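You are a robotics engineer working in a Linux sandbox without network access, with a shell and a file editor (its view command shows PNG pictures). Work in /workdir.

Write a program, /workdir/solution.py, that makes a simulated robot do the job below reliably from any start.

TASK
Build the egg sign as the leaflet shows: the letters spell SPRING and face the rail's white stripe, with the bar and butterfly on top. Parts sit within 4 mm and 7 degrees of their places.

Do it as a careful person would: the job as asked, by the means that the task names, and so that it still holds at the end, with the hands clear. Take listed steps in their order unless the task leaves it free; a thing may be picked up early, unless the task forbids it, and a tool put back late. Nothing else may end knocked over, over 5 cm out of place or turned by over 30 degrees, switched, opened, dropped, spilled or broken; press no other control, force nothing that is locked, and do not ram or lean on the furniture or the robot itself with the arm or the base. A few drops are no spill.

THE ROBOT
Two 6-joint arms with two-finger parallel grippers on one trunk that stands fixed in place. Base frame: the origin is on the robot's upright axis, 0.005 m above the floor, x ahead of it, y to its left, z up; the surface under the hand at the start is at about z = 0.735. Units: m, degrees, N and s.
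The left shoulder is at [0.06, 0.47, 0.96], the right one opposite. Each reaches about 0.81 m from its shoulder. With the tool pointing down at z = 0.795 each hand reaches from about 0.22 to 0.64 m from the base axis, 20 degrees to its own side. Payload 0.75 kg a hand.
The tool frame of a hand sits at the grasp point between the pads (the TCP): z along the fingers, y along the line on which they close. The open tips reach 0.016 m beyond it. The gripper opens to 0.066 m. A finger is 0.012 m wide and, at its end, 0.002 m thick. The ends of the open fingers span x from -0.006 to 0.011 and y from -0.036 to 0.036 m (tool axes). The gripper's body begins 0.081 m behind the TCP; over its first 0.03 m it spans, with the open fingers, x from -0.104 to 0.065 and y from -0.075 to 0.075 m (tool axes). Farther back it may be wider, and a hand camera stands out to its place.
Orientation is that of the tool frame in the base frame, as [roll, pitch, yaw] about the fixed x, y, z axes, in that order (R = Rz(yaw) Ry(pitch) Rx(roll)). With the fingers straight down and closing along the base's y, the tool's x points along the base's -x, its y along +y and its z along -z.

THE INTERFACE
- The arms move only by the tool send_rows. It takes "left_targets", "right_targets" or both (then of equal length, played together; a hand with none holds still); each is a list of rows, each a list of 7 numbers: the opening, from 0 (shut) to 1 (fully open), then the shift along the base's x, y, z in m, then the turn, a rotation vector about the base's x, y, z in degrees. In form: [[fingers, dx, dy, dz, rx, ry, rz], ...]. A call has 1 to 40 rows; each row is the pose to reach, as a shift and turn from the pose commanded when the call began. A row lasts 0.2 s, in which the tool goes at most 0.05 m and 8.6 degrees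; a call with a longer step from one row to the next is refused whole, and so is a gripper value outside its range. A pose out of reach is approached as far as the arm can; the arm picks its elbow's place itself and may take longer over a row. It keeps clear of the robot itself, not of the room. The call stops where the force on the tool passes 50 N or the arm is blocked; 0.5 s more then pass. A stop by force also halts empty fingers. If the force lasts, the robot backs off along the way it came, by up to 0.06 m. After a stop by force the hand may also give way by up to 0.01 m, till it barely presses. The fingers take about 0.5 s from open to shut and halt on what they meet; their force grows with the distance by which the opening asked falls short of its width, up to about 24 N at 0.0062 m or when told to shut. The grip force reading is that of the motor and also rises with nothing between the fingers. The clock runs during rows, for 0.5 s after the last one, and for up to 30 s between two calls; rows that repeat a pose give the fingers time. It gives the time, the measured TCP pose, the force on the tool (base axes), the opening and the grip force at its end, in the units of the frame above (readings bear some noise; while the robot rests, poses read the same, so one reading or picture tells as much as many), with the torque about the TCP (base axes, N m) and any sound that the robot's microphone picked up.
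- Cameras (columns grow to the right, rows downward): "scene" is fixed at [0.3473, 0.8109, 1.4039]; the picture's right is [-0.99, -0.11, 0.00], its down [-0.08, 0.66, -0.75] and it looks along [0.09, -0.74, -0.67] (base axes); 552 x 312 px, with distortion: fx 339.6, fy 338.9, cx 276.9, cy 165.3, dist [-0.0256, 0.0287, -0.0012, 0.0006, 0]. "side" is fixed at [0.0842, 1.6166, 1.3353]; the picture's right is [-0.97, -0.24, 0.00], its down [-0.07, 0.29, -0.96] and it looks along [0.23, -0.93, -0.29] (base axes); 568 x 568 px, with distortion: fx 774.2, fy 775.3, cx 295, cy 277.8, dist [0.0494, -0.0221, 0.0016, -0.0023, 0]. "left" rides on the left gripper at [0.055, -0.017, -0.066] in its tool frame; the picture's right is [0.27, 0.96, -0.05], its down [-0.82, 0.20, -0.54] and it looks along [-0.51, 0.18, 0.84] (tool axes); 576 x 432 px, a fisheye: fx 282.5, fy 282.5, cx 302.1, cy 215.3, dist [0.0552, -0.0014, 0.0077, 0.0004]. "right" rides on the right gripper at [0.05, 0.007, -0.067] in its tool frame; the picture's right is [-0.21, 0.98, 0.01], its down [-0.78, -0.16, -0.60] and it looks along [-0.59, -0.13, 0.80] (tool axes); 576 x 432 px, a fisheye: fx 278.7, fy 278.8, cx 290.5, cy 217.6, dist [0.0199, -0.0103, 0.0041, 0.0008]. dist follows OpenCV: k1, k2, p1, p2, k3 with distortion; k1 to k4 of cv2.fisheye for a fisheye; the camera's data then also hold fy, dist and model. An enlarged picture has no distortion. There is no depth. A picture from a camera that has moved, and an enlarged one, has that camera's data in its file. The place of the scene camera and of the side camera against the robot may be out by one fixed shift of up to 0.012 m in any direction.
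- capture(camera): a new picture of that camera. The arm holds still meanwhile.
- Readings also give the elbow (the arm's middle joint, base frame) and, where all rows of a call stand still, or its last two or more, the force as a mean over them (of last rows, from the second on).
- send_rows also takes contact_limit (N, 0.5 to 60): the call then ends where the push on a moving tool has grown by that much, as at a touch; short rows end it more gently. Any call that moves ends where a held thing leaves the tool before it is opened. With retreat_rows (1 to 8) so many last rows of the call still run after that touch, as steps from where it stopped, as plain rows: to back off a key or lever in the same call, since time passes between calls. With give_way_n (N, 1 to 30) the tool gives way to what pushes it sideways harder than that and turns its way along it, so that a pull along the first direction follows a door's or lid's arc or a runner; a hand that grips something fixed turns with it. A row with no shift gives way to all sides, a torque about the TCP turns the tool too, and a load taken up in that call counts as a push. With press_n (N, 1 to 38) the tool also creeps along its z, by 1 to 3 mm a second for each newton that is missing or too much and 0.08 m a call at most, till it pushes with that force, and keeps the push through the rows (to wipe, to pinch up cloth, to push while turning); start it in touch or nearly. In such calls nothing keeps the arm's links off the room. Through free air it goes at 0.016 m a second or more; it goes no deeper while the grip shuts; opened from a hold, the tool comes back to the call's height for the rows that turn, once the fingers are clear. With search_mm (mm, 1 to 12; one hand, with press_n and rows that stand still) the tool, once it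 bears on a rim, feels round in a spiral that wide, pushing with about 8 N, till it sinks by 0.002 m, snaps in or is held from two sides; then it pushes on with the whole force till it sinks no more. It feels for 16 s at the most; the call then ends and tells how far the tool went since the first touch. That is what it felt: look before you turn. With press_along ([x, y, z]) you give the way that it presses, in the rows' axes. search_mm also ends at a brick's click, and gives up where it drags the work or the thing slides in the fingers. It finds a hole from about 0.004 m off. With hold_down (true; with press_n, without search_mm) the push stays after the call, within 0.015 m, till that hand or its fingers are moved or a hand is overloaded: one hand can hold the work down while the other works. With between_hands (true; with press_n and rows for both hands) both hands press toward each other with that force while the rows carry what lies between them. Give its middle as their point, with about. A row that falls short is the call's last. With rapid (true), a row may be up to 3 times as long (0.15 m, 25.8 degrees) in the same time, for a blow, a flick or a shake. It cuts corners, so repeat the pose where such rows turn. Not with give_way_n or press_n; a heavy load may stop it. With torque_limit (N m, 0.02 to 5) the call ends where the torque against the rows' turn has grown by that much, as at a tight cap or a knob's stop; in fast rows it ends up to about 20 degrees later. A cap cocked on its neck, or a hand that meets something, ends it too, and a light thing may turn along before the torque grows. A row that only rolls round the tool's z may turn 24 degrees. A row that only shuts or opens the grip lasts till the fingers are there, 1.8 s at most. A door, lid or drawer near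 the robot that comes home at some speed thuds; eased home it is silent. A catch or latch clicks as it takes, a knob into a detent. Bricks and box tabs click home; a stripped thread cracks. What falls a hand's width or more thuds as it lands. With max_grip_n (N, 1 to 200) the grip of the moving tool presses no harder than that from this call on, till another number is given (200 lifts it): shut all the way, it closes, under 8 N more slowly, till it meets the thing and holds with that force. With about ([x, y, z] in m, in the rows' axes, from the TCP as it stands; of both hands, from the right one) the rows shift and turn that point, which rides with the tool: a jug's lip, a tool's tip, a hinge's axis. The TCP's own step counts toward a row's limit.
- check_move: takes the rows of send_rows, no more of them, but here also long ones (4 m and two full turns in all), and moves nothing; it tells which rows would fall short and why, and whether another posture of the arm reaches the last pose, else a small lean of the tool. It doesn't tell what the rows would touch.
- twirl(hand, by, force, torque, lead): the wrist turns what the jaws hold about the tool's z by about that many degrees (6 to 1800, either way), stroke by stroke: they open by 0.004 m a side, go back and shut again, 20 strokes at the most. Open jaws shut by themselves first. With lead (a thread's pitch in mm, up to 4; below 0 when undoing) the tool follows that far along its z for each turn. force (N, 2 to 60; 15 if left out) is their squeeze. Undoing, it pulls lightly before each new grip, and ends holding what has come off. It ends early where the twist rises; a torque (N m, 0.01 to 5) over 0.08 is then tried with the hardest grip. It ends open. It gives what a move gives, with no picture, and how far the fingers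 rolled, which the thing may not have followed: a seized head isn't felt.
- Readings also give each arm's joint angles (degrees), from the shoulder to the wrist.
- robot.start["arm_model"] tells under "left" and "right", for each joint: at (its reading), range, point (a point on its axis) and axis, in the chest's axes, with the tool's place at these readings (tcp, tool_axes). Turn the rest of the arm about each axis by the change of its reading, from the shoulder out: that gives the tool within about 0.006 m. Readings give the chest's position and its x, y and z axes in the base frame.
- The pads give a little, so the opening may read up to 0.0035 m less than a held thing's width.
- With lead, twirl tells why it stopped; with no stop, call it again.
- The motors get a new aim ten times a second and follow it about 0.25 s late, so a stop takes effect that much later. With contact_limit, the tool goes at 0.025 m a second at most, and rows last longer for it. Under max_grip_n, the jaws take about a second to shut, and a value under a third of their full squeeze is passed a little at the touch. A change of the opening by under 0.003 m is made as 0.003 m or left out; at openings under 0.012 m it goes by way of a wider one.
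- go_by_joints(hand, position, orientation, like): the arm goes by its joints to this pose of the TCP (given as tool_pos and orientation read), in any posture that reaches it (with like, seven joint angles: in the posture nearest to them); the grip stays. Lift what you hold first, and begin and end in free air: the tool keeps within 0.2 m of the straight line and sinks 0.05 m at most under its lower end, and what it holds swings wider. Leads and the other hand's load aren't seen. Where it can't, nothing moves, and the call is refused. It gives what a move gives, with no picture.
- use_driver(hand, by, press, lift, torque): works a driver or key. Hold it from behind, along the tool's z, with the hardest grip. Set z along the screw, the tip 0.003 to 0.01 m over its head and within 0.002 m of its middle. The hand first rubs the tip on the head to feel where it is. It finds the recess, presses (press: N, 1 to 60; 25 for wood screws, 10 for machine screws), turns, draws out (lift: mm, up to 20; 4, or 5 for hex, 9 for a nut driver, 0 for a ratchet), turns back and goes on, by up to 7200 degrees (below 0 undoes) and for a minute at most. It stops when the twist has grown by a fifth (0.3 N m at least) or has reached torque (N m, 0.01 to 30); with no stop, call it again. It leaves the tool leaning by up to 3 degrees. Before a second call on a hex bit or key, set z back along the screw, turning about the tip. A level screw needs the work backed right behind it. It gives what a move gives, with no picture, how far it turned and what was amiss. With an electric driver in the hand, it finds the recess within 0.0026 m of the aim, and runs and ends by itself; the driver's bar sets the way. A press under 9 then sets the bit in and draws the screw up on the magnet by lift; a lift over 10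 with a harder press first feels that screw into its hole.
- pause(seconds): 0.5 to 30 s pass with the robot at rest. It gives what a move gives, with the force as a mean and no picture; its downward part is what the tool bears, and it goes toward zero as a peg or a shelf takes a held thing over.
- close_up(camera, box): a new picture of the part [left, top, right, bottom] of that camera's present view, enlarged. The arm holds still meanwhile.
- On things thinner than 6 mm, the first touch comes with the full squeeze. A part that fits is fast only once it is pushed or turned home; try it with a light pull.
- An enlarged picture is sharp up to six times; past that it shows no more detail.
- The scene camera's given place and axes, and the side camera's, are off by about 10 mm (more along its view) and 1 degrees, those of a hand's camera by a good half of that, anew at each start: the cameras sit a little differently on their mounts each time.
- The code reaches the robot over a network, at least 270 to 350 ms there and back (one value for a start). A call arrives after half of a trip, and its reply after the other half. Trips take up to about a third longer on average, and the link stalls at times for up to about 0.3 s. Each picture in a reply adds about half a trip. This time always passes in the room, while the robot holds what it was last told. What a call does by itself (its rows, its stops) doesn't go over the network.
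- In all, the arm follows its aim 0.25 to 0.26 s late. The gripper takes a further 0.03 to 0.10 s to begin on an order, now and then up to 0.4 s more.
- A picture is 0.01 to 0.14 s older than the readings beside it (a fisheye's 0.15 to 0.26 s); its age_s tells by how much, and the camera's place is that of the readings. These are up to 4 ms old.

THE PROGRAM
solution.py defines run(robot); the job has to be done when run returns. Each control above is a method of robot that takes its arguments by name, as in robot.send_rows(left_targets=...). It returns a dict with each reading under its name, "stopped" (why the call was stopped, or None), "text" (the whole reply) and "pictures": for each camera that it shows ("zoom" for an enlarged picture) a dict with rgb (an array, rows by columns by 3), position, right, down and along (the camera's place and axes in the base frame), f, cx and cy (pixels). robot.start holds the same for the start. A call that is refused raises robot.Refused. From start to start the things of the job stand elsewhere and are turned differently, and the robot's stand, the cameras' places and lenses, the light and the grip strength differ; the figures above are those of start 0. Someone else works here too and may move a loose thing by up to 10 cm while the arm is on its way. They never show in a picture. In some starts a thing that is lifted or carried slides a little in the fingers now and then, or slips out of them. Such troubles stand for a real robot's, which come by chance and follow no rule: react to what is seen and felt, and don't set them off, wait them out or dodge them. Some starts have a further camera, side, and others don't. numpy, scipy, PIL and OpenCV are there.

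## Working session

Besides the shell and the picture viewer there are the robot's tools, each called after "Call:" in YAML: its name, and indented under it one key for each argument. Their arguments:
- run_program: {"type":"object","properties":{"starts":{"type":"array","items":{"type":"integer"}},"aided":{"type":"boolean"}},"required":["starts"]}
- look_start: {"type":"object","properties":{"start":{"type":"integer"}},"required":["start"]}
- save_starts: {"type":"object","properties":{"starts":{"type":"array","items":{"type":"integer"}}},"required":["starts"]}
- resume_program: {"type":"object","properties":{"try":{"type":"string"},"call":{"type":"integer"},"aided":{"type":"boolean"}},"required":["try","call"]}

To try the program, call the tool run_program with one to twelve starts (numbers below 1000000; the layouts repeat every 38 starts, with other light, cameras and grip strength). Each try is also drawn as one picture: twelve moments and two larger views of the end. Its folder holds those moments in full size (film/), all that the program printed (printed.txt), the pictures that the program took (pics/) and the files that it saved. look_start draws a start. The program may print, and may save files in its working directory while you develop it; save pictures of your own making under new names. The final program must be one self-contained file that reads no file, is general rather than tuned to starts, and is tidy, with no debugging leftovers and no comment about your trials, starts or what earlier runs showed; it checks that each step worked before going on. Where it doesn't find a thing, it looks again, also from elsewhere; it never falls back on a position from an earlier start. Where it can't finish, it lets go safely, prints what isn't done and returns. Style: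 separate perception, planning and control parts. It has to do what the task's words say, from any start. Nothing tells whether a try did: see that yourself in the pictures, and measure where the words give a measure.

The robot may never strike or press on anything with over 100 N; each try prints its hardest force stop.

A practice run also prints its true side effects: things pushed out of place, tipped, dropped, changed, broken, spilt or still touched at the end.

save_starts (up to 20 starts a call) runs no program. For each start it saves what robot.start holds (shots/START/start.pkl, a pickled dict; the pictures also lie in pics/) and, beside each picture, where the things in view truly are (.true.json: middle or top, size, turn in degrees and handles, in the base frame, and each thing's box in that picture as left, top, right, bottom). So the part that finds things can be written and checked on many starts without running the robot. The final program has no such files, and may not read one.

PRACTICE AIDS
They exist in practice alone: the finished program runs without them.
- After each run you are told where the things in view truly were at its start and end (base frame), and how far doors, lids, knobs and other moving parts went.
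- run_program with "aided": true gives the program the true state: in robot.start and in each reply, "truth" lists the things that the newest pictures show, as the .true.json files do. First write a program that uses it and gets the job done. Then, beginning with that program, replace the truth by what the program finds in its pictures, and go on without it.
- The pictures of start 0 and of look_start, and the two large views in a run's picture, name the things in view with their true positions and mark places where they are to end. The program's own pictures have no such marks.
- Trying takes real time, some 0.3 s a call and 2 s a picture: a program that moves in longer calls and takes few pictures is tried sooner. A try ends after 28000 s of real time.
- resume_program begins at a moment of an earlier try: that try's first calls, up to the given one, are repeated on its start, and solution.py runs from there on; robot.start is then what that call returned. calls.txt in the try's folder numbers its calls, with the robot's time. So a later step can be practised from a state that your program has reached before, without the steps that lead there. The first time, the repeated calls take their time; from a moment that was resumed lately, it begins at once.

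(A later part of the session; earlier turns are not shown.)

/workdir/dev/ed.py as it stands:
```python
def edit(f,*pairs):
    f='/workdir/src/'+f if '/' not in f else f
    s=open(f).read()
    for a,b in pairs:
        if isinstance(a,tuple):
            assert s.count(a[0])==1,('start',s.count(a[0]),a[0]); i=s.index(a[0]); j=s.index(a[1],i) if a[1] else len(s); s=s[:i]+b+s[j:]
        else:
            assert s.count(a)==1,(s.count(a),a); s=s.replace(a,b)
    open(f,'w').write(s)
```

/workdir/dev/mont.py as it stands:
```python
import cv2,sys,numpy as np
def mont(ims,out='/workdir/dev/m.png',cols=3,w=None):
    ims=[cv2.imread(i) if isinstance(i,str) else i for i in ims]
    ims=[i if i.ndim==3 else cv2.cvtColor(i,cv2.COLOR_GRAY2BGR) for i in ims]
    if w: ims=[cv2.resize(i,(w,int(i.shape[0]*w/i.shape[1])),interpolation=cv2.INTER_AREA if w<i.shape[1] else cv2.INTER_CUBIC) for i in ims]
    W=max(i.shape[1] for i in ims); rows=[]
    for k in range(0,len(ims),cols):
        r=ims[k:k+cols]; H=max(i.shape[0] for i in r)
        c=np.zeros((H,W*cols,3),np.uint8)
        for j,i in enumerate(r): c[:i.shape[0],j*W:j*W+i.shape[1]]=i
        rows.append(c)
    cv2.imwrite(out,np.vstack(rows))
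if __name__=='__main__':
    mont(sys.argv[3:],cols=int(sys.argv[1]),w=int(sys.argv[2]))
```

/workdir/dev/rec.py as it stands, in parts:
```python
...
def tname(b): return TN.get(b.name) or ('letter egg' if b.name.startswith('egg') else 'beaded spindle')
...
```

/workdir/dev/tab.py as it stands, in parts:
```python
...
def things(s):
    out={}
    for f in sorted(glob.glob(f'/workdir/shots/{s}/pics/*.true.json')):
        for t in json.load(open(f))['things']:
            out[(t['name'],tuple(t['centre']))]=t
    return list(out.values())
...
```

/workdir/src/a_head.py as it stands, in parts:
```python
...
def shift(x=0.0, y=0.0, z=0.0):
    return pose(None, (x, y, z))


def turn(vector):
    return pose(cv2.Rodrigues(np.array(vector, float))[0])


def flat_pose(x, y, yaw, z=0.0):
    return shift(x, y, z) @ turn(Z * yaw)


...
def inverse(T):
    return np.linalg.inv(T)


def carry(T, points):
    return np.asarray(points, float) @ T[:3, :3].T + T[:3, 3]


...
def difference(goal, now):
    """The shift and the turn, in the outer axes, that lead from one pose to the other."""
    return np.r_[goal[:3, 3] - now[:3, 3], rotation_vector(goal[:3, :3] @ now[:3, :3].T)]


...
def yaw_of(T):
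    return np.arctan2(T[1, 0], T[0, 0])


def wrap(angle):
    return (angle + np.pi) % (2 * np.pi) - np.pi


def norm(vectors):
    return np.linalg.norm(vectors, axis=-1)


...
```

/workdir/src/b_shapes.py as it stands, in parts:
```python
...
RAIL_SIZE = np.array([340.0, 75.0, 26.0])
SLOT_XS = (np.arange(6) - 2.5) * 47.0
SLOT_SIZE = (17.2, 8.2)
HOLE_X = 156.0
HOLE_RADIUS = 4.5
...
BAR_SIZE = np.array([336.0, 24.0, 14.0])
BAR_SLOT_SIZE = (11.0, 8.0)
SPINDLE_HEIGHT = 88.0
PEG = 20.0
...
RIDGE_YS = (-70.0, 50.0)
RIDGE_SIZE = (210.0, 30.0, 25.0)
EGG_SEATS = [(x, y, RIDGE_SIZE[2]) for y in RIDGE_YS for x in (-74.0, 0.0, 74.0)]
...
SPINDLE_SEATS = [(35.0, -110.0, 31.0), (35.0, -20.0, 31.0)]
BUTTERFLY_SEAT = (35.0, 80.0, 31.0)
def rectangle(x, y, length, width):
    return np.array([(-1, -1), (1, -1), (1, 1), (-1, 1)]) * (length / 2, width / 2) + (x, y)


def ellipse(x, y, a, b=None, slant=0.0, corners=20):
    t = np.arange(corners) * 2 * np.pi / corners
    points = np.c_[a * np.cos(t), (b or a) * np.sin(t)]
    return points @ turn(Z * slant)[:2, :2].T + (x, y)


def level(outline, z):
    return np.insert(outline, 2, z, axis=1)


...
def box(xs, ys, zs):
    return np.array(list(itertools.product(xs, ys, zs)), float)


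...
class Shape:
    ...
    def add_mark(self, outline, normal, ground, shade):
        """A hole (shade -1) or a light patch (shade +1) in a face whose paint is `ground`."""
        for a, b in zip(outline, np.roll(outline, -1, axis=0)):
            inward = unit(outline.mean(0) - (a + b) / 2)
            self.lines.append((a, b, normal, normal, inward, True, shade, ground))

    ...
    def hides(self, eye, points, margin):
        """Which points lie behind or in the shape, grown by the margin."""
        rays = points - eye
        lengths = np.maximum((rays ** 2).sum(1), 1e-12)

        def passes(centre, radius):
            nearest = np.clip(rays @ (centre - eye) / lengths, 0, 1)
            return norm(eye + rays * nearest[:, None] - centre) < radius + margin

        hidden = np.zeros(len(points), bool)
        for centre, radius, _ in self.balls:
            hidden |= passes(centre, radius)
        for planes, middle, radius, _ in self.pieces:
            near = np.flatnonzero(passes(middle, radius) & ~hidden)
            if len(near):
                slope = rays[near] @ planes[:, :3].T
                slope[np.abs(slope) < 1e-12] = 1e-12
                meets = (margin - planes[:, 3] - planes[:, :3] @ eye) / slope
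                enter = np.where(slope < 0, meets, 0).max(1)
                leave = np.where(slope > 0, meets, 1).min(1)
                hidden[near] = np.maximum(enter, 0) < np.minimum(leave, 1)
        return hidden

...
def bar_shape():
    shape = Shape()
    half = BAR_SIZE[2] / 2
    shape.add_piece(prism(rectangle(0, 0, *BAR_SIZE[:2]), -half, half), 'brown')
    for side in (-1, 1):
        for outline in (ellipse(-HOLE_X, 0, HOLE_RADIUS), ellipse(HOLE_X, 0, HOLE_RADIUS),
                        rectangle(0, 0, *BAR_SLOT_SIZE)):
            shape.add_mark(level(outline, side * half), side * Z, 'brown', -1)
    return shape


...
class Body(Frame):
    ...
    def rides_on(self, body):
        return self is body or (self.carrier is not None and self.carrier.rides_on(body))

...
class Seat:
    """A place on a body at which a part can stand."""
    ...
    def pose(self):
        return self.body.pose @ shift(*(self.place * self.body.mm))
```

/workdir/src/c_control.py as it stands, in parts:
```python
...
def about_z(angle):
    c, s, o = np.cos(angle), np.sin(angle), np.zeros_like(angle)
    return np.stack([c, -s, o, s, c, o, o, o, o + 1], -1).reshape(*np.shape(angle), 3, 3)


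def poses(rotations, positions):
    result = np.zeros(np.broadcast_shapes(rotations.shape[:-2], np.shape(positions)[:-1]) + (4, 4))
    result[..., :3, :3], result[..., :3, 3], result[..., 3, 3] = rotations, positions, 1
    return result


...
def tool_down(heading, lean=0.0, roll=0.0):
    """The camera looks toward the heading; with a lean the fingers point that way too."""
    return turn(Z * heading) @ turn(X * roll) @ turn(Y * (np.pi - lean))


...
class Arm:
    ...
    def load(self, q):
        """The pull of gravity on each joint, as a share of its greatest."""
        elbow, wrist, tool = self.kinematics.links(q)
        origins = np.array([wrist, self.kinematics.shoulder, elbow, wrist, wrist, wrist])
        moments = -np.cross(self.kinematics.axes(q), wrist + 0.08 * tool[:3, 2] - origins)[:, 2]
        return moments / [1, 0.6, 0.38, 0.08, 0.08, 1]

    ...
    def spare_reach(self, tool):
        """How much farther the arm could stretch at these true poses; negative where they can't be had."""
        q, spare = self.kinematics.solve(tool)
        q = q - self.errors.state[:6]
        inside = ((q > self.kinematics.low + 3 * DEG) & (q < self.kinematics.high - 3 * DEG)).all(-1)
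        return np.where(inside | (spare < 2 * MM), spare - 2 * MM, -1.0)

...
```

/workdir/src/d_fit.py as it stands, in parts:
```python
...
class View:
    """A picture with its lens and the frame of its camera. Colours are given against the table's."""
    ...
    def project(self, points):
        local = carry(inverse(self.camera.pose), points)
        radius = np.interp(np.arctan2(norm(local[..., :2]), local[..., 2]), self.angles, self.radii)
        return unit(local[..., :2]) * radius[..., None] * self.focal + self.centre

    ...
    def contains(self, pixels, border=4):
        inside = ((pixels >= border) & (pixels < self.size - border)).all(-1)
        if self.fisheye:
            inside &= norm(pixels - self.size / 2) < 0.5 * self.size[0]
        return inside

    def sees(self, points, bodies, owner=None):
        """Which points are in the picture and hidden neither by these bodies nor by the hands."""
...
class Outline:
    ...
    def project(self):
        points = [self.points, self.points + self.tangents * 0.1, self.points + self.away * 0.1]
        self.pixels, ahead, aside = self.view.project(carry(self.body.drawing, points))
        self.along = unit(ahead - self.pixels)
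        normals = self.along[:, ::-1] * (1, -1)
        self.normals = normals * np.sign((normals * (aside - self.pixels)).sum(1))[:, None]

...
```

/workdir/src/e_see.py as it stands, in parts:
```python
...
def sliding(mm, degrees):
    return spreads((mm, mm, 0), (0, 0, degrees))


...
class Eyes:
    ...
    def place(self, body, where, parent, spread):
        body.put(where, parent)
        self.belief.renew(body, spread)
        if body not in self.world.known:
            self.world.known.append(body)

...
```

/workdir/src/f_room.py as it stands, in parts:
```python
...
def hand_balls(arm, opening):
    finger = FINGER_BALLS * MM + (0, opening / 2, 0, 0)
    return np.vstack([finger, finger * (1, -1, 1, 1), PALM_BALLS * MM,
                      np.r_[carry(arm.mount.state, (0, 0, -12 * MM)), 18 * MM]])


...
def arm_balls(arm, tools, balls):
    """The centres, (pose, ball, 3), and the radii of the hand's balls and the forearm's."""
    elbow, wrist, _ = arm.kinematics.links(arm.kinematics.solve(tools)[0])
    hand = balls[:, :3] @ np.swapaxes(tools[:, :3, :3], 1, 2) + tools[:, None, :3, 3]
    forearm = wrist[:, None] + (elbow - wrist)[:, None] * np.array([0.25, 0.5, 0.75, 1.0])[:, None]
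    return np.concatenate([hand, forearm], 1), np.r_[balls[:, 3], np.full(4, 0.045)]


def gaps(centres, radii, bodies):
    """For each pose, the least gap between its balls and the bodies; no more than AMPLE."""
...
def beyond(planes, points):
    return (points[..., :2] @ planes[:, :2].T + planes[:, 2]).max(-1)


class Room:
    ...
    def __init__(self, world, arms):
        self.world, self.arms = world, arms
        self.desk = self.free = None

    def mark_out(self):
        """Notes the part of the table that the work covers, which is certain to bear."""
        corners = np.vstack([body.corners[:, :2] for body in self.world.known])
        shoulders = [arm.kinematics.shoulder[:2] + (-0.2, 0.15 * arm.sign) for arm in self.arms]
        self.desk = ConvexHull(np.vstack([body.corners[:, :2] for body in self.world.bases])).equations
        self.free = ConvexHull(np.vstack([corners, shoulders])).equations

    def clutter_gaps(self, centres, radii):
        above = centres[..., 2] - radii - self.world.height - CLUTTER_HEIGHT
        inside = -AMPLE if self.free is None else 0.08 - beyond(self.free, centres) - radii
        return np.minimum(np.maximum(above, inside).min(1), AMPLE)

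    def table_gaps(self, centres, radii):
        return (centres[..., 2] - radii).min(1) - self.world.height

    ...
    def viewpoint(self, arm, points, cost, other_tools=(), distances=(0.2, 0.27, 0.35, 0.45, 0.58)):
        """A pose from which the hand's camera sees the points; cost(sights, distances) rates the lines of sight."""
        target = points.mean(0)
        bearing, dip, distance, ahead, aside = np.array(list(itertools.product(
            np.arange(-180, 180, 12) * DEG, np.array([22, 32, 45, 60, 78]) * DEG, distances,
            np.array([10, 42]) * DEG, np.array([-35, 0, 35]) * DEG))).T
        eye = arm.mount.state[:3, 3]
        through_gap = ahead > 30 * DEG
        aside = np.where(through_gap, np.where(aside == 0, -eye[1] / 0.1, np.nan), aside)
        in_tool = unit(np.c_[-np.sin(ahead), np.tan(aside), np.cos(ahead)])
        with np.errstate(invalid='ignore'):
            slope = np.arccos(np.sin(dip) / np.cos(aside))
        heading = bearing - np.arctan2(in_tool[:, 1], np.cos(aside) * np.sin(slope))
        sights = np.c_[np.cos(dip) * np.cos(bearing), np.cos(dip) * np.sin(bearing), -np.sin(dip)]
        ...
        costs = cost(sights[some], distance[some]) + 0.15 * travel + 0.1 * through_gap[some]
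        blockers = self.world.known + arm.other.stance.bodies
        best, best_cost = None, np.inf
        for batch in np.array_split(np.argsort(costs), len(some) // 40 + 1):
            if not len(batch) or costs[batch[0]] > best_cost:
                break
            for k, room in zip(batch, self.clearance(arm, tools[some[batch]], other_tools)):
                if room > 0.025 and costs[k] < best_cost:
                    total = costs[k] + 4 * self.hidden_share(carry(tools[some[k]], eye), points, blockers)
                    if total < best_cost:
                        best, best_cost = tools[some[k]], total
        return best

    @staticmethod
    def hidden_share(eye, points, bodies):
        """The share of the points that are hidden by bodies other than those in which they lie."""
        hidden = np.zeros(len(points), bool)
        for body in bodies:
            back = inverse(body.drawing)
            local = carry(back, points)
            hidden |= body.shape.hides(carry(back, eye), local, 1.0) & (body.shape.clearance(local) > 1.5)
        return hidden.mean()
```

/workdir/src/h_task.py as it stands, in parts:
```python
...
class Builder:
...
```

Call:
run_program:
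  starts: [33,79]
  aided: true

```text
start 33: the program ran to its end; ended at 75 s after 27 calls; force stops 0; side effects: none; picture: runs/011_start33/film.png
truly, at the start (base frame, m): slotted sign rail middle [0.473, 0.112, 0.747], turned 76.0 degrees; top bar middle [0.668, 0.433, 0.749], turned -98.0 degrees; wooden butterfly middle [0.614, 0.384, 0.786], turned -91.0 degrees; beaded spindle middle [0.41, 0.379, 0.814], turned -129.0 degrees; beaded spindle middle [0.507, 0.381, 0.814], turned -51.0 degrees; letter egg middle [0.651, -0.263, 0.782], turned -72.0 degrees; letter egg middle [0.479, -0.152, 0.782], turned 108.0 degrees; letter egg middle [0.504, -0.228, 0.782], turned 108.0 degrees; letter egg middle [0.626, -0.187, 0.782], turned -72.0 degrees; letter egg middle [0.528, -0.303, 0.782], turned -72.0 degrees; letter egg middle [0.601, -0.112, 0.782], turned -72.0 degrees; letter board middle [0.575, -0.204, 0.747], turned -72.0 degrees; spindle board middle [0.527, 0.42, 0.75], turned -88.0 degrees
truly, at the end (base frame, m): slotted sign rail middle [0.473, 0.112, 0.747], turned 76.0 degrees; top bar middle [0.668, 0.433, 0.749], turned -98.0 degrees; wooden butterfly middle [0.614, 0.384, 0.786], turned -91.0 degrees; beaded spindle middle [0.41, 0.379, 0.814], turned -129.0 degrees; beaded spindle middle [0.507, 0.381, 0.814], turned -51.0 degrees; letter egg middle [0.651, -0.263, 0.782], turned -72.0 degrees; letter egg middle [0.479, -0.152, 0.782], turned 108.0 degrees; letter egg middle [0.504, -0.228, 0.782], turned 108.0 degrees; letter egg middle [0.626, -0.187, 0.782], turned -72.0 degrees; letter egg middle [0.528, -0.303, 0.782], turned -72.0 degrees; letter egg middle [0.601, -0.112, 0.782], turned -72.0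 degrees; letter board middle [0.575, -0.204, 0.747], turned -72.0 degrees; spindle board middle [0.527, 0.42, 0.75], turned -88.0 degrees; spray bottle middle [0.485, 0.628, 0.868], turned 171.0 degrees; egg sign leaflet middle [0.885, 0.169, 0.866], turned -73.0 degrees
rai 6,-5,1/0 | let 6,-6,1/-0 | spi 9,-5,1/-1 | bar 8,-7,2/0 tilt 4/0 37 11
rai 6,-5,2/0 | let 6,-5,1/-0 | spi 9,-6,1/-1 | bar 8,-7,2/0 tilt 0/0 51 14

start 79: the program ran to its end; ended at 69 s after 26 calls; force stops 0; side effects: none; picture: runs/011_start79/film.png
truly, at the start (base frame, m): slotted sign rail middle [0.418, 0.047, 0.747], turned -71.0 degrees; top bar middle [0.406, 0.513, 0.741], turned -19.0 degrees; wooden butterfly middle [0.507, 0.304, 0.784], turned 91.0 degrees; beaded spindle middle [0.313, 0.301, 0.81], turned 162.0 degrees; beaded spindle middle [0.405, 0.303, 0.81], turned -51.0 degrees; letter egg middle [0.455, -0.228, 0.78], turned 89.0 degrees; letter egg middle [0.331, -0.378, 0.78], turned 89.0 degrees; letter egg middle [0.455, -0.304, 0.78], turned -91.0 degrees; letter egg middle [0.332, -0.302, 0.78], turned 89.0 degrees; letter egg middle [0.333, -0.226, 0.78], turned -91.0 degrees; letter egg middle [0.454, -0.379, 0.78], turned 89.0 degrees; letter board middle [0.403, -0.303, 0.746], turned -91.0 degrees; spindle board middle [0.424, 0.339, 0.749], turned -89.0 degrees
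truly, at the end (base frame, m): slotted sign rail middle [0.418, 0.047, 0.747], turned -71.0 degrees; top bar middle [0.406, 0.513, 0.741], turned -19.0 degrees; wooden butterfly middle [0.507, 0.304, 0.784], turned 91.0 degrees; beaded spindle middle [0.313, 0.301, 0.81], turned 162.0 degrees; beaded spindle middle [0.405, 0.303, 0.81], turned -51.0 degrees; letter egg middle [0.455, -0.228, 0.78], turned 89.0 degrees; letter egg middle [0.331, -0.378, 0.78], turned 89.0 degrees; letter egg middle [0.455, -0.304, 0.78], turned -91.0 degrees; letter egg middle [0.332, -0.302, 0.78], turned 89.0 degrees; letter egg middle [0.333, -0.226, 0.78], turned -91.0 degrees; letter egg middle [0.454, -0.379, 0.78], turned 89.0 degrees; letter board middle [0.403, -0.303, 0.746], turned -91.0 degrees; spray bottle middle [0.544, 0.652, 0.868], turned -14.0 degrees; spindle board middle [0.424, 0.339, 0.749], turned -89.0 degrees
rai 0,5,-0/1 | let 3,5,0/1 | spi -3,3,0/0 | bar -5,2,1/1 tilt 7/180 35 9
rai 0,5,-0/1 | let 3,5,0/1 | spi -3,3,0/0 | bar -5,2,1/1 tilt 7/180 45 11
```

```bash
cd /workdir/runs; python ../dev/mont.py 4 400 $(ls 011_start33/pics/*.png | tail -4) $(ls 011_start79/pics/*.png | tail -4)
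```

```text
(no output)
```

View /workdir/dev/m.png

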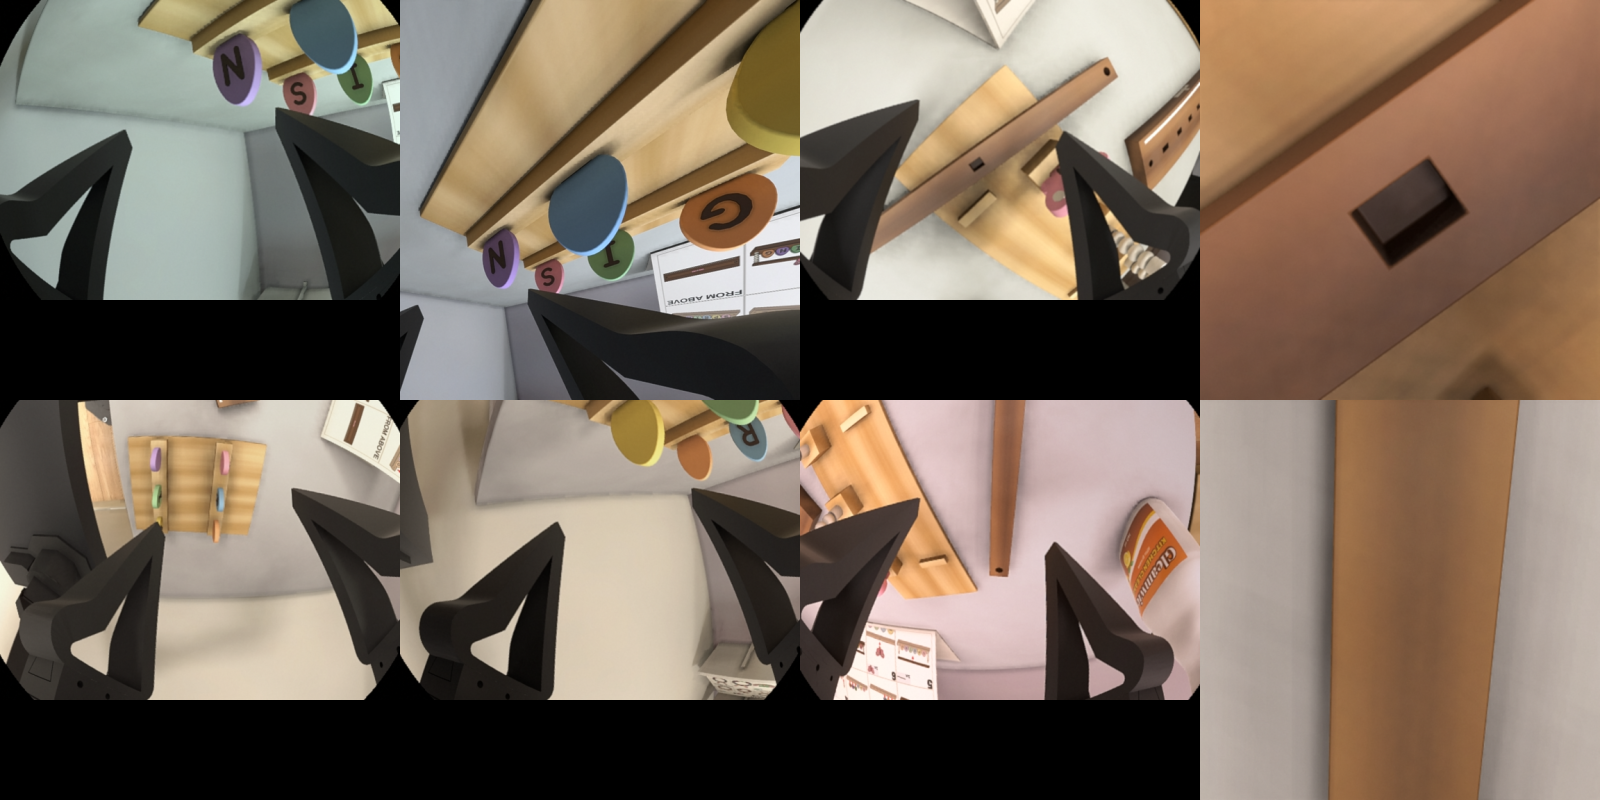

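```bash
cd /workdir/dev; python - <<'E'
from ed import edit
edit('b_shapes.py',("""    for side in (-1, 1):
        for outline in (ellipse(-HOLE_X, 0, HOLE_RADIUS), ellipse(HOLE_X, 0, HOLE_RADIUS),
                        rectangle(0, 0, *BAR_SLOT_SIZE)):
            shape.add_mark(level(outline, side * half), side * Z, 'brown', -1)
""","""    for side, x in itertools.product((-1, 1), (-HOLE_X, HOLE_X)):
        shape.add_mark(level(ellipse(x, 0, HOLE_RADIUS), side * half), side * Z, 'brown', -1)
    shape.add_mark(level(rectangle(0, 0, *BAR_SLOT_SIZE), half), Z, 'brown', -1)
"""))
edit('f_room.py',
("""        self.desk = self.free = None
""","""        self.desk = self.free = None
        fingers = [Body('finger', shape, state=shift(y=side * (FULL_OPENING / 2 - 3 * MM))) for side, shape in FINGERS.items()]
        self.fields = {arm: View(arm.robot.start['pictures'][arm.side], arm.mount, fingers) for arm in arms}
"""),
("np.array([10, 42]) * DEG, np.array([-35, 0, 35]) * DEG","np.array([18, 42]) * DEG, np.array([-30, 0, 30]) * DEG"),
("""                    total = costs[k] + 4 * self.hidden_share(carry(tools[some[k]], eye), points, blockers)
                    if total < best_cost:
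                        best, best_cost = tools[some[k]], total
""","""                    tool, field = tools[some[k]], self.fields[arm]
                    local = carry(inverse(tool), points)
                    seen = field.contains(field.project(local), 25) & field.sees(local, [])
                    if costs[k] + 4 * (1 - seen.mean()) < best_cost:
                        seen &= ~self.hidden(carry(tool, eye), points, blockers)
                    if costs[k] + 4 * (1 - seen.mean()) < best_cost:
                        best, best_cost = tool, costs[k] + 4 * (1 - seen.mean())
"""),
('''    def hidden_share(eye, points, bodies):
        """The share of the points that are hidden''','''    def hidden(eye, points, bodies):
        """Which points are hidden'''),("return hidden.mean()","return hidden"))
E
cat > ../src/g_plan.py <<'E'


# ====================================================================== planning: grasps and slides

PAD = np.array([3, 0, 8]) * MM
UNWORKABLE = 10.0


class Grasp:
    """A way to hold a body: the tool's pose in the body's frame, the width between the pads, and how awkward it is."""

    def __init__(self, body, point, turned, width, cost=0.0, spare=16 * MM):
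        self.pose = shift(*(np.array(point) * body.mm)) @ turned @ shift(*-PAD)
        self.width = width * body.mm
        self.opening = min(self.width + spare, FULL_OPENING)
        self.cost = cost


def pinches(body, point, width, headings, leans, cost=0.0, spare=16 * MM):
    return [Grasp(body, point, tool_down(heading * DEG, lean * DEG), width, cost + ((lean - leans[0]) / 45) ** 2, spare)
            for heading in headings for lean in leans]


class Step:
    """A part, the seat where it belongs, how deep it sinks in, how it can be held, and the turns that leave it alike."""

    def __init__(self, part, seat, depth, arm, grasps, turns=1):
        self.part, self.seat, self.depth, self.arm, self.grasps = part, seat, depth * part.mm, arm, grasps
        self.alike = np.array([turn(Z * 2 * np.pi * k / turns) for k in range(turns)])


def reach_costs(arm, tools, lift=0.0):
    spare = np.minimum(arm.spare_reach(tools), arm.spare_reach(shift(z=lift) @ tools)) if lift else arm.spare_reach(tools)
    return np.where(spare > 6 * MM, (np.maximum(0.03 - spare, 0) / 0.024) ** 2, UNWORKABLE + 150 * (6 * MM - spare))


def room_costs(room):
    return np.where(room > 1 * MM, (np.maximum(0.008 - room, 0) / 0.007) ** 2, UNWORKABLE + 500 * (1 * MM - room))


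def rim(body, spacing=0.02):
    """Points round a body's footprint, in its own frame."""
    corners = body.shape.corners[:, :2] * body.mm
    hull = corners[ConvexHull(corners).vertices]
    sides = [np.linspace(a, b, int(norm(b - a) / spacing) + 1, endpoint=False) for a, b in zip(hull, np.roll(hull, -1, 0))]
    return level(np.vstack(sides), 4 * MM)


def carry_each(frames, points):
    return points @ np.swapaxes(frames[..., :3, :3], -1, -2) + frames[..., None, :3, 3]


class Planner:
    """Chooses grasps, and where to slide the rail or a board so that the arms can reach."""

    def __init__(self, world, room, arms):
        self.world, self.room, self.arms = world, room, arms
        self.homes = {board: board.pose for board in (world.letter_board, world.spindle_board)}

    def nearest_arm(self, body):
        return min(self.arms, key=lambda arm: norm(body.position - arm.kinematics.shoulder))

    def steps(self):
        """The leaflet's steps, in its order."""
        world = self.world
        rail, bar, butterfly = world.rail, world.bar, world.butterfly
        first, second = self.nearest_arm(world.letter_board), self.nearest_arm(world.spindle_board)
        top = RAIL_SIZE[2]
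        steps = [Step(egg, Seat(rail, (x, 0, top)), 14, first, pinches(egg, (0, 0, 38), 8, (0, 180), (10, 0, 20, 30, 40)))
                 for egg, x in zip(world.eggs, SLOT_XS)]
        steps += [Step(spindle, Seat(rail, (x, 0, top)), PEG, second,
                       pinches(spindle, (0, 0, SPINDLE_HEIGHT - 7), 16, [0], (20, 5, 35, 45, 55, 65)), 24)
                  for spindle, x in zip(world.spindles, (-HOLE_X, HOLE_X))]
        bar_grasps = [grasp for x in (0, 20, 40) for grasp in pinches(bar, (x, 0, 4), 24, [0], (0, 12, 24), x / 40)]
        steps.append(Step(bar, Seat(rail, (0, 0, top + SPINDLE_HEIGHT + BAR_SIZE[2] / 2)), PEG, second, bar_grasps, 2))
        steps.append(Step(butterfly, Seat(bar, (0, 0, BAR_SIZE[2] / 2)), 10, second,
                          pinches(butterfly, (0, 0, 25), 8, [0], (10, 0, 20, 30, 40)), 2))
        return steps

    # ---- grasps

    def hand_costs(self, arm, tools, grasps, obstacles):
        """How tight it is for the hand at poses given as (..., grasp, 4, 4)."""
        costs = np.zeros(tools.shape[:-2])
        openings = np.array([grasp.opening for grasp in grasps])
        for opening in set(openings):
            some = tools[..., openings == opening, :, :]
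            centres, radii = arm_balls(arm, some.reshape(-1, 4, 4), hand_balls(arm, opening))
            tips = radii < 4 * MM
            radii = np.where(tips, -3 * MM, radii)
            room = np.minimum(gaps(centres, radii, obstacles), self.room.table_gaps(centres, radii))
            clutter = np.minimum(self.room.clutter_gaps(centres, radii) - 0.03, 0)
            costs[..., openings == opening] = (room_costs(room) + np.minimum((clutter / 0.04) ** 2, 3)).reshape(some.shape[:-2])
        return costs

    @staticmethod
    def tools(step, where):
        """The tool's poses, (..., like turn, grasp, 4, 4), with the part at these poses."""
        return where[..., None, None, :, :] @ step.alike[:, None] @ np.array([grasp.pose for grasp in step.grasps])

    def rehearse(self, steps):
        """For each step in turn: the tool's poses and the hand's costs at the part, and the same at the seat."""
        stand_ins = {}
        for step in steps:
            part = step.part
            goal = Seat(stand_ins.get(step.seat.body, step.seat.body), step.seat.place).pose
            obstacles = [stand_ins.get(body, body) for body in self.world.known if body is not part]
            sign = [self.world.rail, *stand_ins.values(), *(body for body in obstacles if body.rides_on(self.world.rail))]
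            take, put = self.tools(step, part.pose), self.tools(step, goal)
            yield (take, self.hand_costs(step.arm, take, step.grasps, obstacles),
                   put, self.hand_costs(step.arm, put, step.grasps, sign))
            stand_ins[part] = Body(part.name, part.shape, part.scale, goal)

    def prospects(self, steps, base=None, moves=np.eye(4)[None]):
        """What each step would cost after each of these moves of a base, as (step, move)."""
        result = []
        for step, (take, take_costs, put, put_costs) in zip(steps, self.rehearse(steps)):
            ends = []
            for tools, costs, moving in ((take, take_costs, step.part.rides_on(base)), (put, put_costs, base is self.world.rail)):
                tools = moves[:, None, None] @ tools if moving else tools[None]
                ends.append((costs + reach_costs(step.arm, tools, step.depth + 8 * MM)).min(1))
            total = ends[0] + ends[1] + [grasp.cost for grasp in step.grasps]
            result.append(np.broadcast_to(total.min(1), len(moves)))
        return np.array(result)

    # ---- slides

    def handles(self, base):
        world = self.world
        taken = [part.parent.place for part in world.known if part.carrier is base]
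        if base is world.rail:
            width, top = (RAIL_SIZE[1] - SLOT_SIZE[1]) / 2, RAIL_SIZE[2]
            return [grasp for x in SLOT_XS if not any(place[0] == x for place in taken) for side in (-1, 1)
                    for grasp in pinches(base, (x, side * (RAIL_SIZE[1] - width) / 2, top), width, (0, 180),
                                         (0, 15, 30, 40), abs(x) / 200, 6 * MM)]
        if base is world.letter_board:
            return [grasp for x in (-37, 37) for y in RIDGE_YS
                    for grasp in pinches(base, (x, y, 21), RIDGE_SIZE[1], (0, 180), (0, 15))]
        return [grasp for x, y, z in SPINDLE_SEATS
                for grasp in pinches(base, (x, y, z - 6), 40, (0, 90, 180, 270), (0, 20, 35, 45), abs(y) / 200)]

    def crowding(self, base, places):
        """How far the base at these poses would lack room from other things or stand out over the known table."""
        world = self.world
        points = carry_each(places, rim(base))
        lack = beyond(self.room.desk, points).max(-1) - (0.03 if base is world.rail else 0.045)
        lack = np.maximum(lack, beyond(self.room.desk, places[..., :3, 3]) + 0.03)
        for body in world.known:
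            if body is not base and body.parent is world.table and (body is not world.bar or base is not world.spindle_board):
                lack = np.maximum(lack, 0.012 - beyond(ConvexHull(body.corners[:, :2]).equations, points[..., None, :]).min((-1, -2)))
        return lack

    def slide(self, base, steps):
        """The best slide of a base for the steps to come: its gain, the arm, the handle and the base's poses on the way."""
        now = base.pose
        if base is self.world.rail:
            offsets = box(np.arange(-0.32, 0.13, 0.02), np.arange(-0.32, 0.33, 0.02), np.arange(-100, 101, 10) * DEG)
            origin = now
        else:
            offsets = box(*[np.arange(-0.04, 0.041, 0.01)] * 2, np.arange(-20, 21, 5) * DEG)
            offsets, origin = offsets[norm(offsets[:, :2]) < 0.0405], self.homes[base]
        offsets = offsets + np.r_[origin[:2, 3] - now[:2, 3], wrap(yaw_of(origin) - yaw_of(now))]

        def places(some, share=1.0):
            return poses(about_z(some[:, 2] * share) @ now[:3, :3], now[:3, 3] + level(some[:, :2] * share, 0))

        at_first = max(self.crowding(base, now[None])[0], 0)
        for share in np.linspace(1, 0.1, 10):
            offsets = offsets[self.crowding(base, places(offsets, share)) < 1 * MM + (at_first + 5 * MM) * (share < 1)]
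        handles = self.handles(base)
        if not len(offsets) or not handles:
            return None
        held = np.array([handle.pose for handle in handles])
        obstacles = [body for body in self.world.known if body is not base]
        holding = np.array([self.hand_costs(arm, now @ held, handles, obstacles) + reach_costs(arm, now @ held, 0.02)
                            + reach_costs(arm, places(offsets)[:, None] @ held) for arm in self.arms])
        holding += [handle.cost for handle in handles]
        possible = holding.min((0, 2)) < UNWORKABLE
        if not possible.any():
            return None
        offsets, holding = offsets[possible], holding[:, possible]
        moves = np.concatenate([places(offsets) @ inverse(now), np.eye(4)[None]])
        costs = np.r_[20, np.ones(len(steps) - 1)] @ self.prospects(steps, base, moves)
        gains = costs[-1] - costs[:-1] - holding.min((0, 2)) - 3 * norm(offsets[:, :2]) - 1.5 * np.abs(offsets[:, 2])
        best = gains.argmax()
        arm, handle = np.unravel_index(holding[:, best].argmin(), holding[:, best].shape)
        return gains[best], self.arms[arm], handles[handle], places(offsets[best:best + 1])[0]
E
cat > tw.py <<'E'
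# truth worlds for the planner
from rec import *
class Sim:
    def __init__(s,st): s.start=st
def truth_world(n,seed=0):
    st=pickle.load(open(f'/workdir/shots/{n}/start.pkl','rb')); b=Builder(Sim(st)); w=b.world; T={}; rng=np.random.default_rng(n+100*seed)
    for t in things(n): T.setdefault(t['name'],[]).append(t)
    r=T['slotted sign rail'][0]; w.scale.state=np.array([r['size'][0]/.34]); w.table.state=shift(z=r['foot_top_z'][0])
    for x in w.bases: t=T[tname(x)][0]; b.eyes.place(x,flat_pose(*t['centre'][:2],t['yaw']*DEG,w.height),w.table,sliding(1,1))
    for e,k in zip(w.eggs,rng.permutation(6)): s=Seat(w.letter_board,EGG_SEATS[k]); b.eyes.place(e,s.pose@turn(Z*np.pi*rng.integers(2)),s,IN_SEAT)
    for e,p in zip(w.spindles+[w.butterfly],SPINDLE_SEATS+[BUTTERFLY_SEAT]): s=Seat(w.spindle_board,p); b.eyes.place(e,s.pose,s,IN_SEAT)
    t=T['top bar'][0]; b.eyes.place(w.bar,flat_pose(*t['centre'][:2],t['yaw']*DEG,t['centre'][2]),w.table,IN_SEAT)
    b.room.mark_out(); b.planner=Planner(w,b.room,b.arms)
    return b
def plot(b,old=None,k=300):
    im=np.full((int(.75*k),int(1.4*k),3),255,np.uint8); P=lambda p:np.c_[(.7-p[:,1])*k,(.9-p[:,0])*k].astype(np.int32)
    for c in old or []: cv2.polylines(im,[cv2.convexHull(P(c))],True,(200,200,200))
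    for x in b.world.known: cv2.polylines(im,[cv2.convexHull(P(x.corners))],True,(0,0,200) if x is b.world.rail else (0,0,0))
    for a in b.arms: cv2.circle(im,tuple(P(a.kinematics.shoulder[None])[0].tolist()),int(.59*k),(0,200,0))
    return im
E
cat > t8.py <<'E'
from tw import *
ims=[]
for n in eval(sys.argv[1]):
    b=truth_world(n); p=b.planner; w=b.world; steps=p.steps(); t=time.time(); out=[]; old=[x.corners for x in w.bases+[w.bar]]
    out.append('init '+' '.join('%.0f'%c for c in p.prospects(steps)[:,0])+' |')
    while steps:
        if len(steps)==7: steps[:3]=sorted(steps[:3],key=lambda s:-norm(s.seat.pose[:3,3]-s.arm.kinematics.shoulder))
        for it in range(4):
            need=5 if len(steps)==5 else 1
            if p.prospects(steps[:need]).max()<3: break
            opts=[(p.slide(base,steps),base) for base in {w.rail,steps[0].part.carrier}-{None}]; opts=[o for o in opts if o[0]]
            if not opts: break
            (gain,arm,h,goal),base=max(opts,key=lambda o:o[0][0])
            if gain<3: break
            d=difference(goal,base.pose); base.put(goal,w.table); out.append('[%s %s %.0f,%.0f,%.0f]'%(base.name[:3],arm.side[0],d[0]*100,d[1]*100,d[5]/DEG))
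        c=p.prospects(steps[:1])[0,0]; out.append('%.1f'%c+('!!' if c>=10 else '')); s=steps.pop(0); s.part.put(s.seat.pose,s.seat)
    print(n,*out,'%.0fs'%(time.time()-t),flush=True); im=plot(b,old); cv2.putText(im,str(n),(5,20),0,.6,0); ims.append(im)
mont(ims,cols=5,w=380)
E
export OMP_NUM_THREADS=1; python t8.py "range(38)"
```

```text
0 init 27 16 12 0 0 0 0 0 0 0 | [rai l -8,-8,-70] 0.1 0.1 0.1 0.3 0.1 0.1 0.6 0.0 0.1 0.0 1s
1 init 12 1 1 0 0 0 17 0 12 0 | [rai r -10,4,-20] 0.0 0.0 0.0 0.2 0.0 0.0 0.6 0.0 0.1 0.0 1s
2 init 21 17 2 0 0 0 0 1 16 13 | [rai r -22,-4,10] 0.0 0.0 0.0 0.0 0.0 0.0 0.0 0.3 0.1 0.0 1s
3 init 15 13 1 0 0 0 0 0 0 0 | [rai l -4,-8,30] 0.0 0.0 0.0 0.0 0.0 0.0 0.0 0.7 0.2 0.0 1s
4 init 26 27 27 27 26 27 0 17 1 0 | [rai l -20,-10,-50] 0.0 0.0 0.0 0.0 0.0 0.0 0.0 0.7 0.3 0.1 1s
5 init 0 0 0 0 0 0 1 0 0 0 | 0.0 0.0 0.0 0.2 0.2 0.0 1.0 0.0 0.3 0.1 0s
6 init 32 28 25 25 22 19 0 0 18 0 | [rai l -12,-10,-10] 1.3 0.2 0.0 0.0 0.0 0.0 0.0 0.3 17.9!! 0.0 2s
7 init 0 0 0 0 0 0 24 0 14 1 | 0.0 0.0 0.0 0.0 0.0 [rai r 2,10,50] 0.0 0.7 0.0 0.5 0.8 1s
8 init 0 0 0 0 0 0 12 0 0 0 | 0.0 0.0 0.0 0.0 0.0 [rai r -4,0,-10] 0.0 0.8 0.0 0.1 0.5 1s
9 init 18 18 17 17 17 17 12 0 0 0 | [rai l -12,-2,-50] 0.0 0.0 0.0 0.2 0.0 0.0 0.3 0.0 0.0 0.0 1s
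10 init 12 1 0 0 0 0 12 0 21 35 | [rai r -16,2,70] 0.1 0.0 0.0 0.0 0.0 0.0 0.0 0.3 0.1 [spi l -4,0,5] 0.0 2s
11 init 17 14 12 12 1 1 0 0 0 0 | [rai l 4,-10,40] 0.0 0.0 0.0 0.4 0.2 0.0 0.0 0.3 0.3 0.0 1s
12 init 23 16 1 0 0 0 0 0 0 0 | [rai l -6,-6,-80] 0.1 0.1 0.1 0.4 0.3 0.2 0.3 0.0 0.0 0.0 1s
13 init 16 16 15 15 16 15 0 14 0 0 | [rai l -14,-2,-40] 0.0 0.0 0.0 0.0 0.0 0.0 0.0 0.3 0.1 0.1 1s
14 init 16 16 16 16 16 16 0 19 13 0 | [rai l -14,0,-30] 0.0 0.0 0.0 0.0 0.0 0.0 0.0 0.6 0.1 0.0 1s
15 init 16 15 17 19 22 25 0 0 0 0 | [rai l -4,-8,10] 0.0 0.0 0.0 12.1!! 0.7 0.1 0.0 0.6 0.3 0.2 1s
16 init 13 1 0 0 0 0 0 0 0 0 | [rai l -6,-6,0] 0.1 0.0 0.0 0.0 0.0 0.0 0.0 0.2 0.0 0.0 1s
17 init 15 15 15 15 16 17 0 1 2 0 | [rai l -12,0,0] 0.0 0.0 0.0 0.1 0.0 0.0 0.0 0.1 1.1 0.0 1s
18 init 29 25 15 13 0 11 0 0 0 0 | [rai r 0,-18,-50] 1.5 1.5 0.0 0.1 0.0 [rai r -4,12,50] 0.5 0.0 0.1 0.4 0.3 1s
19 init 27 27 27 27 27 27 0 23 15 23 | [rai l -4,2,70] 0.0 0.0 0.2 23.7!! 22.2!! 11.8!! 0.0 0.4 17.2!! [spi l -2,2,0] 15.8!! 3s
20 init 18 13 0 1 0 0 20 0 24 19 | [rai r -18,4,80] 0.2 0.0 0.0 0.0 0.0 0.0 0.0 0.3 0.1 0.0 1sTraceback (most recent call last):
  File "/workdir/dev/t8.py", line 4, in <module>
    b=truth_world(n); p=b.planner; w=b.world; steps=p.steps(); t=time.time(); out=[]; old=[x.corners for x in w.bases+[w.bar]]
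  File "/workdir/dev/tw.py", line 9, in truth_world
    for x in w.bases: t=T[tname(x)][0]; b.eyes.place(x,flat_pose(*t['centre'][:2],t['yaw']*DEG,w.height),w.table,sliding(1,1))
                        ~^^^^^^^^^^
KeyError: 'letter board'
```

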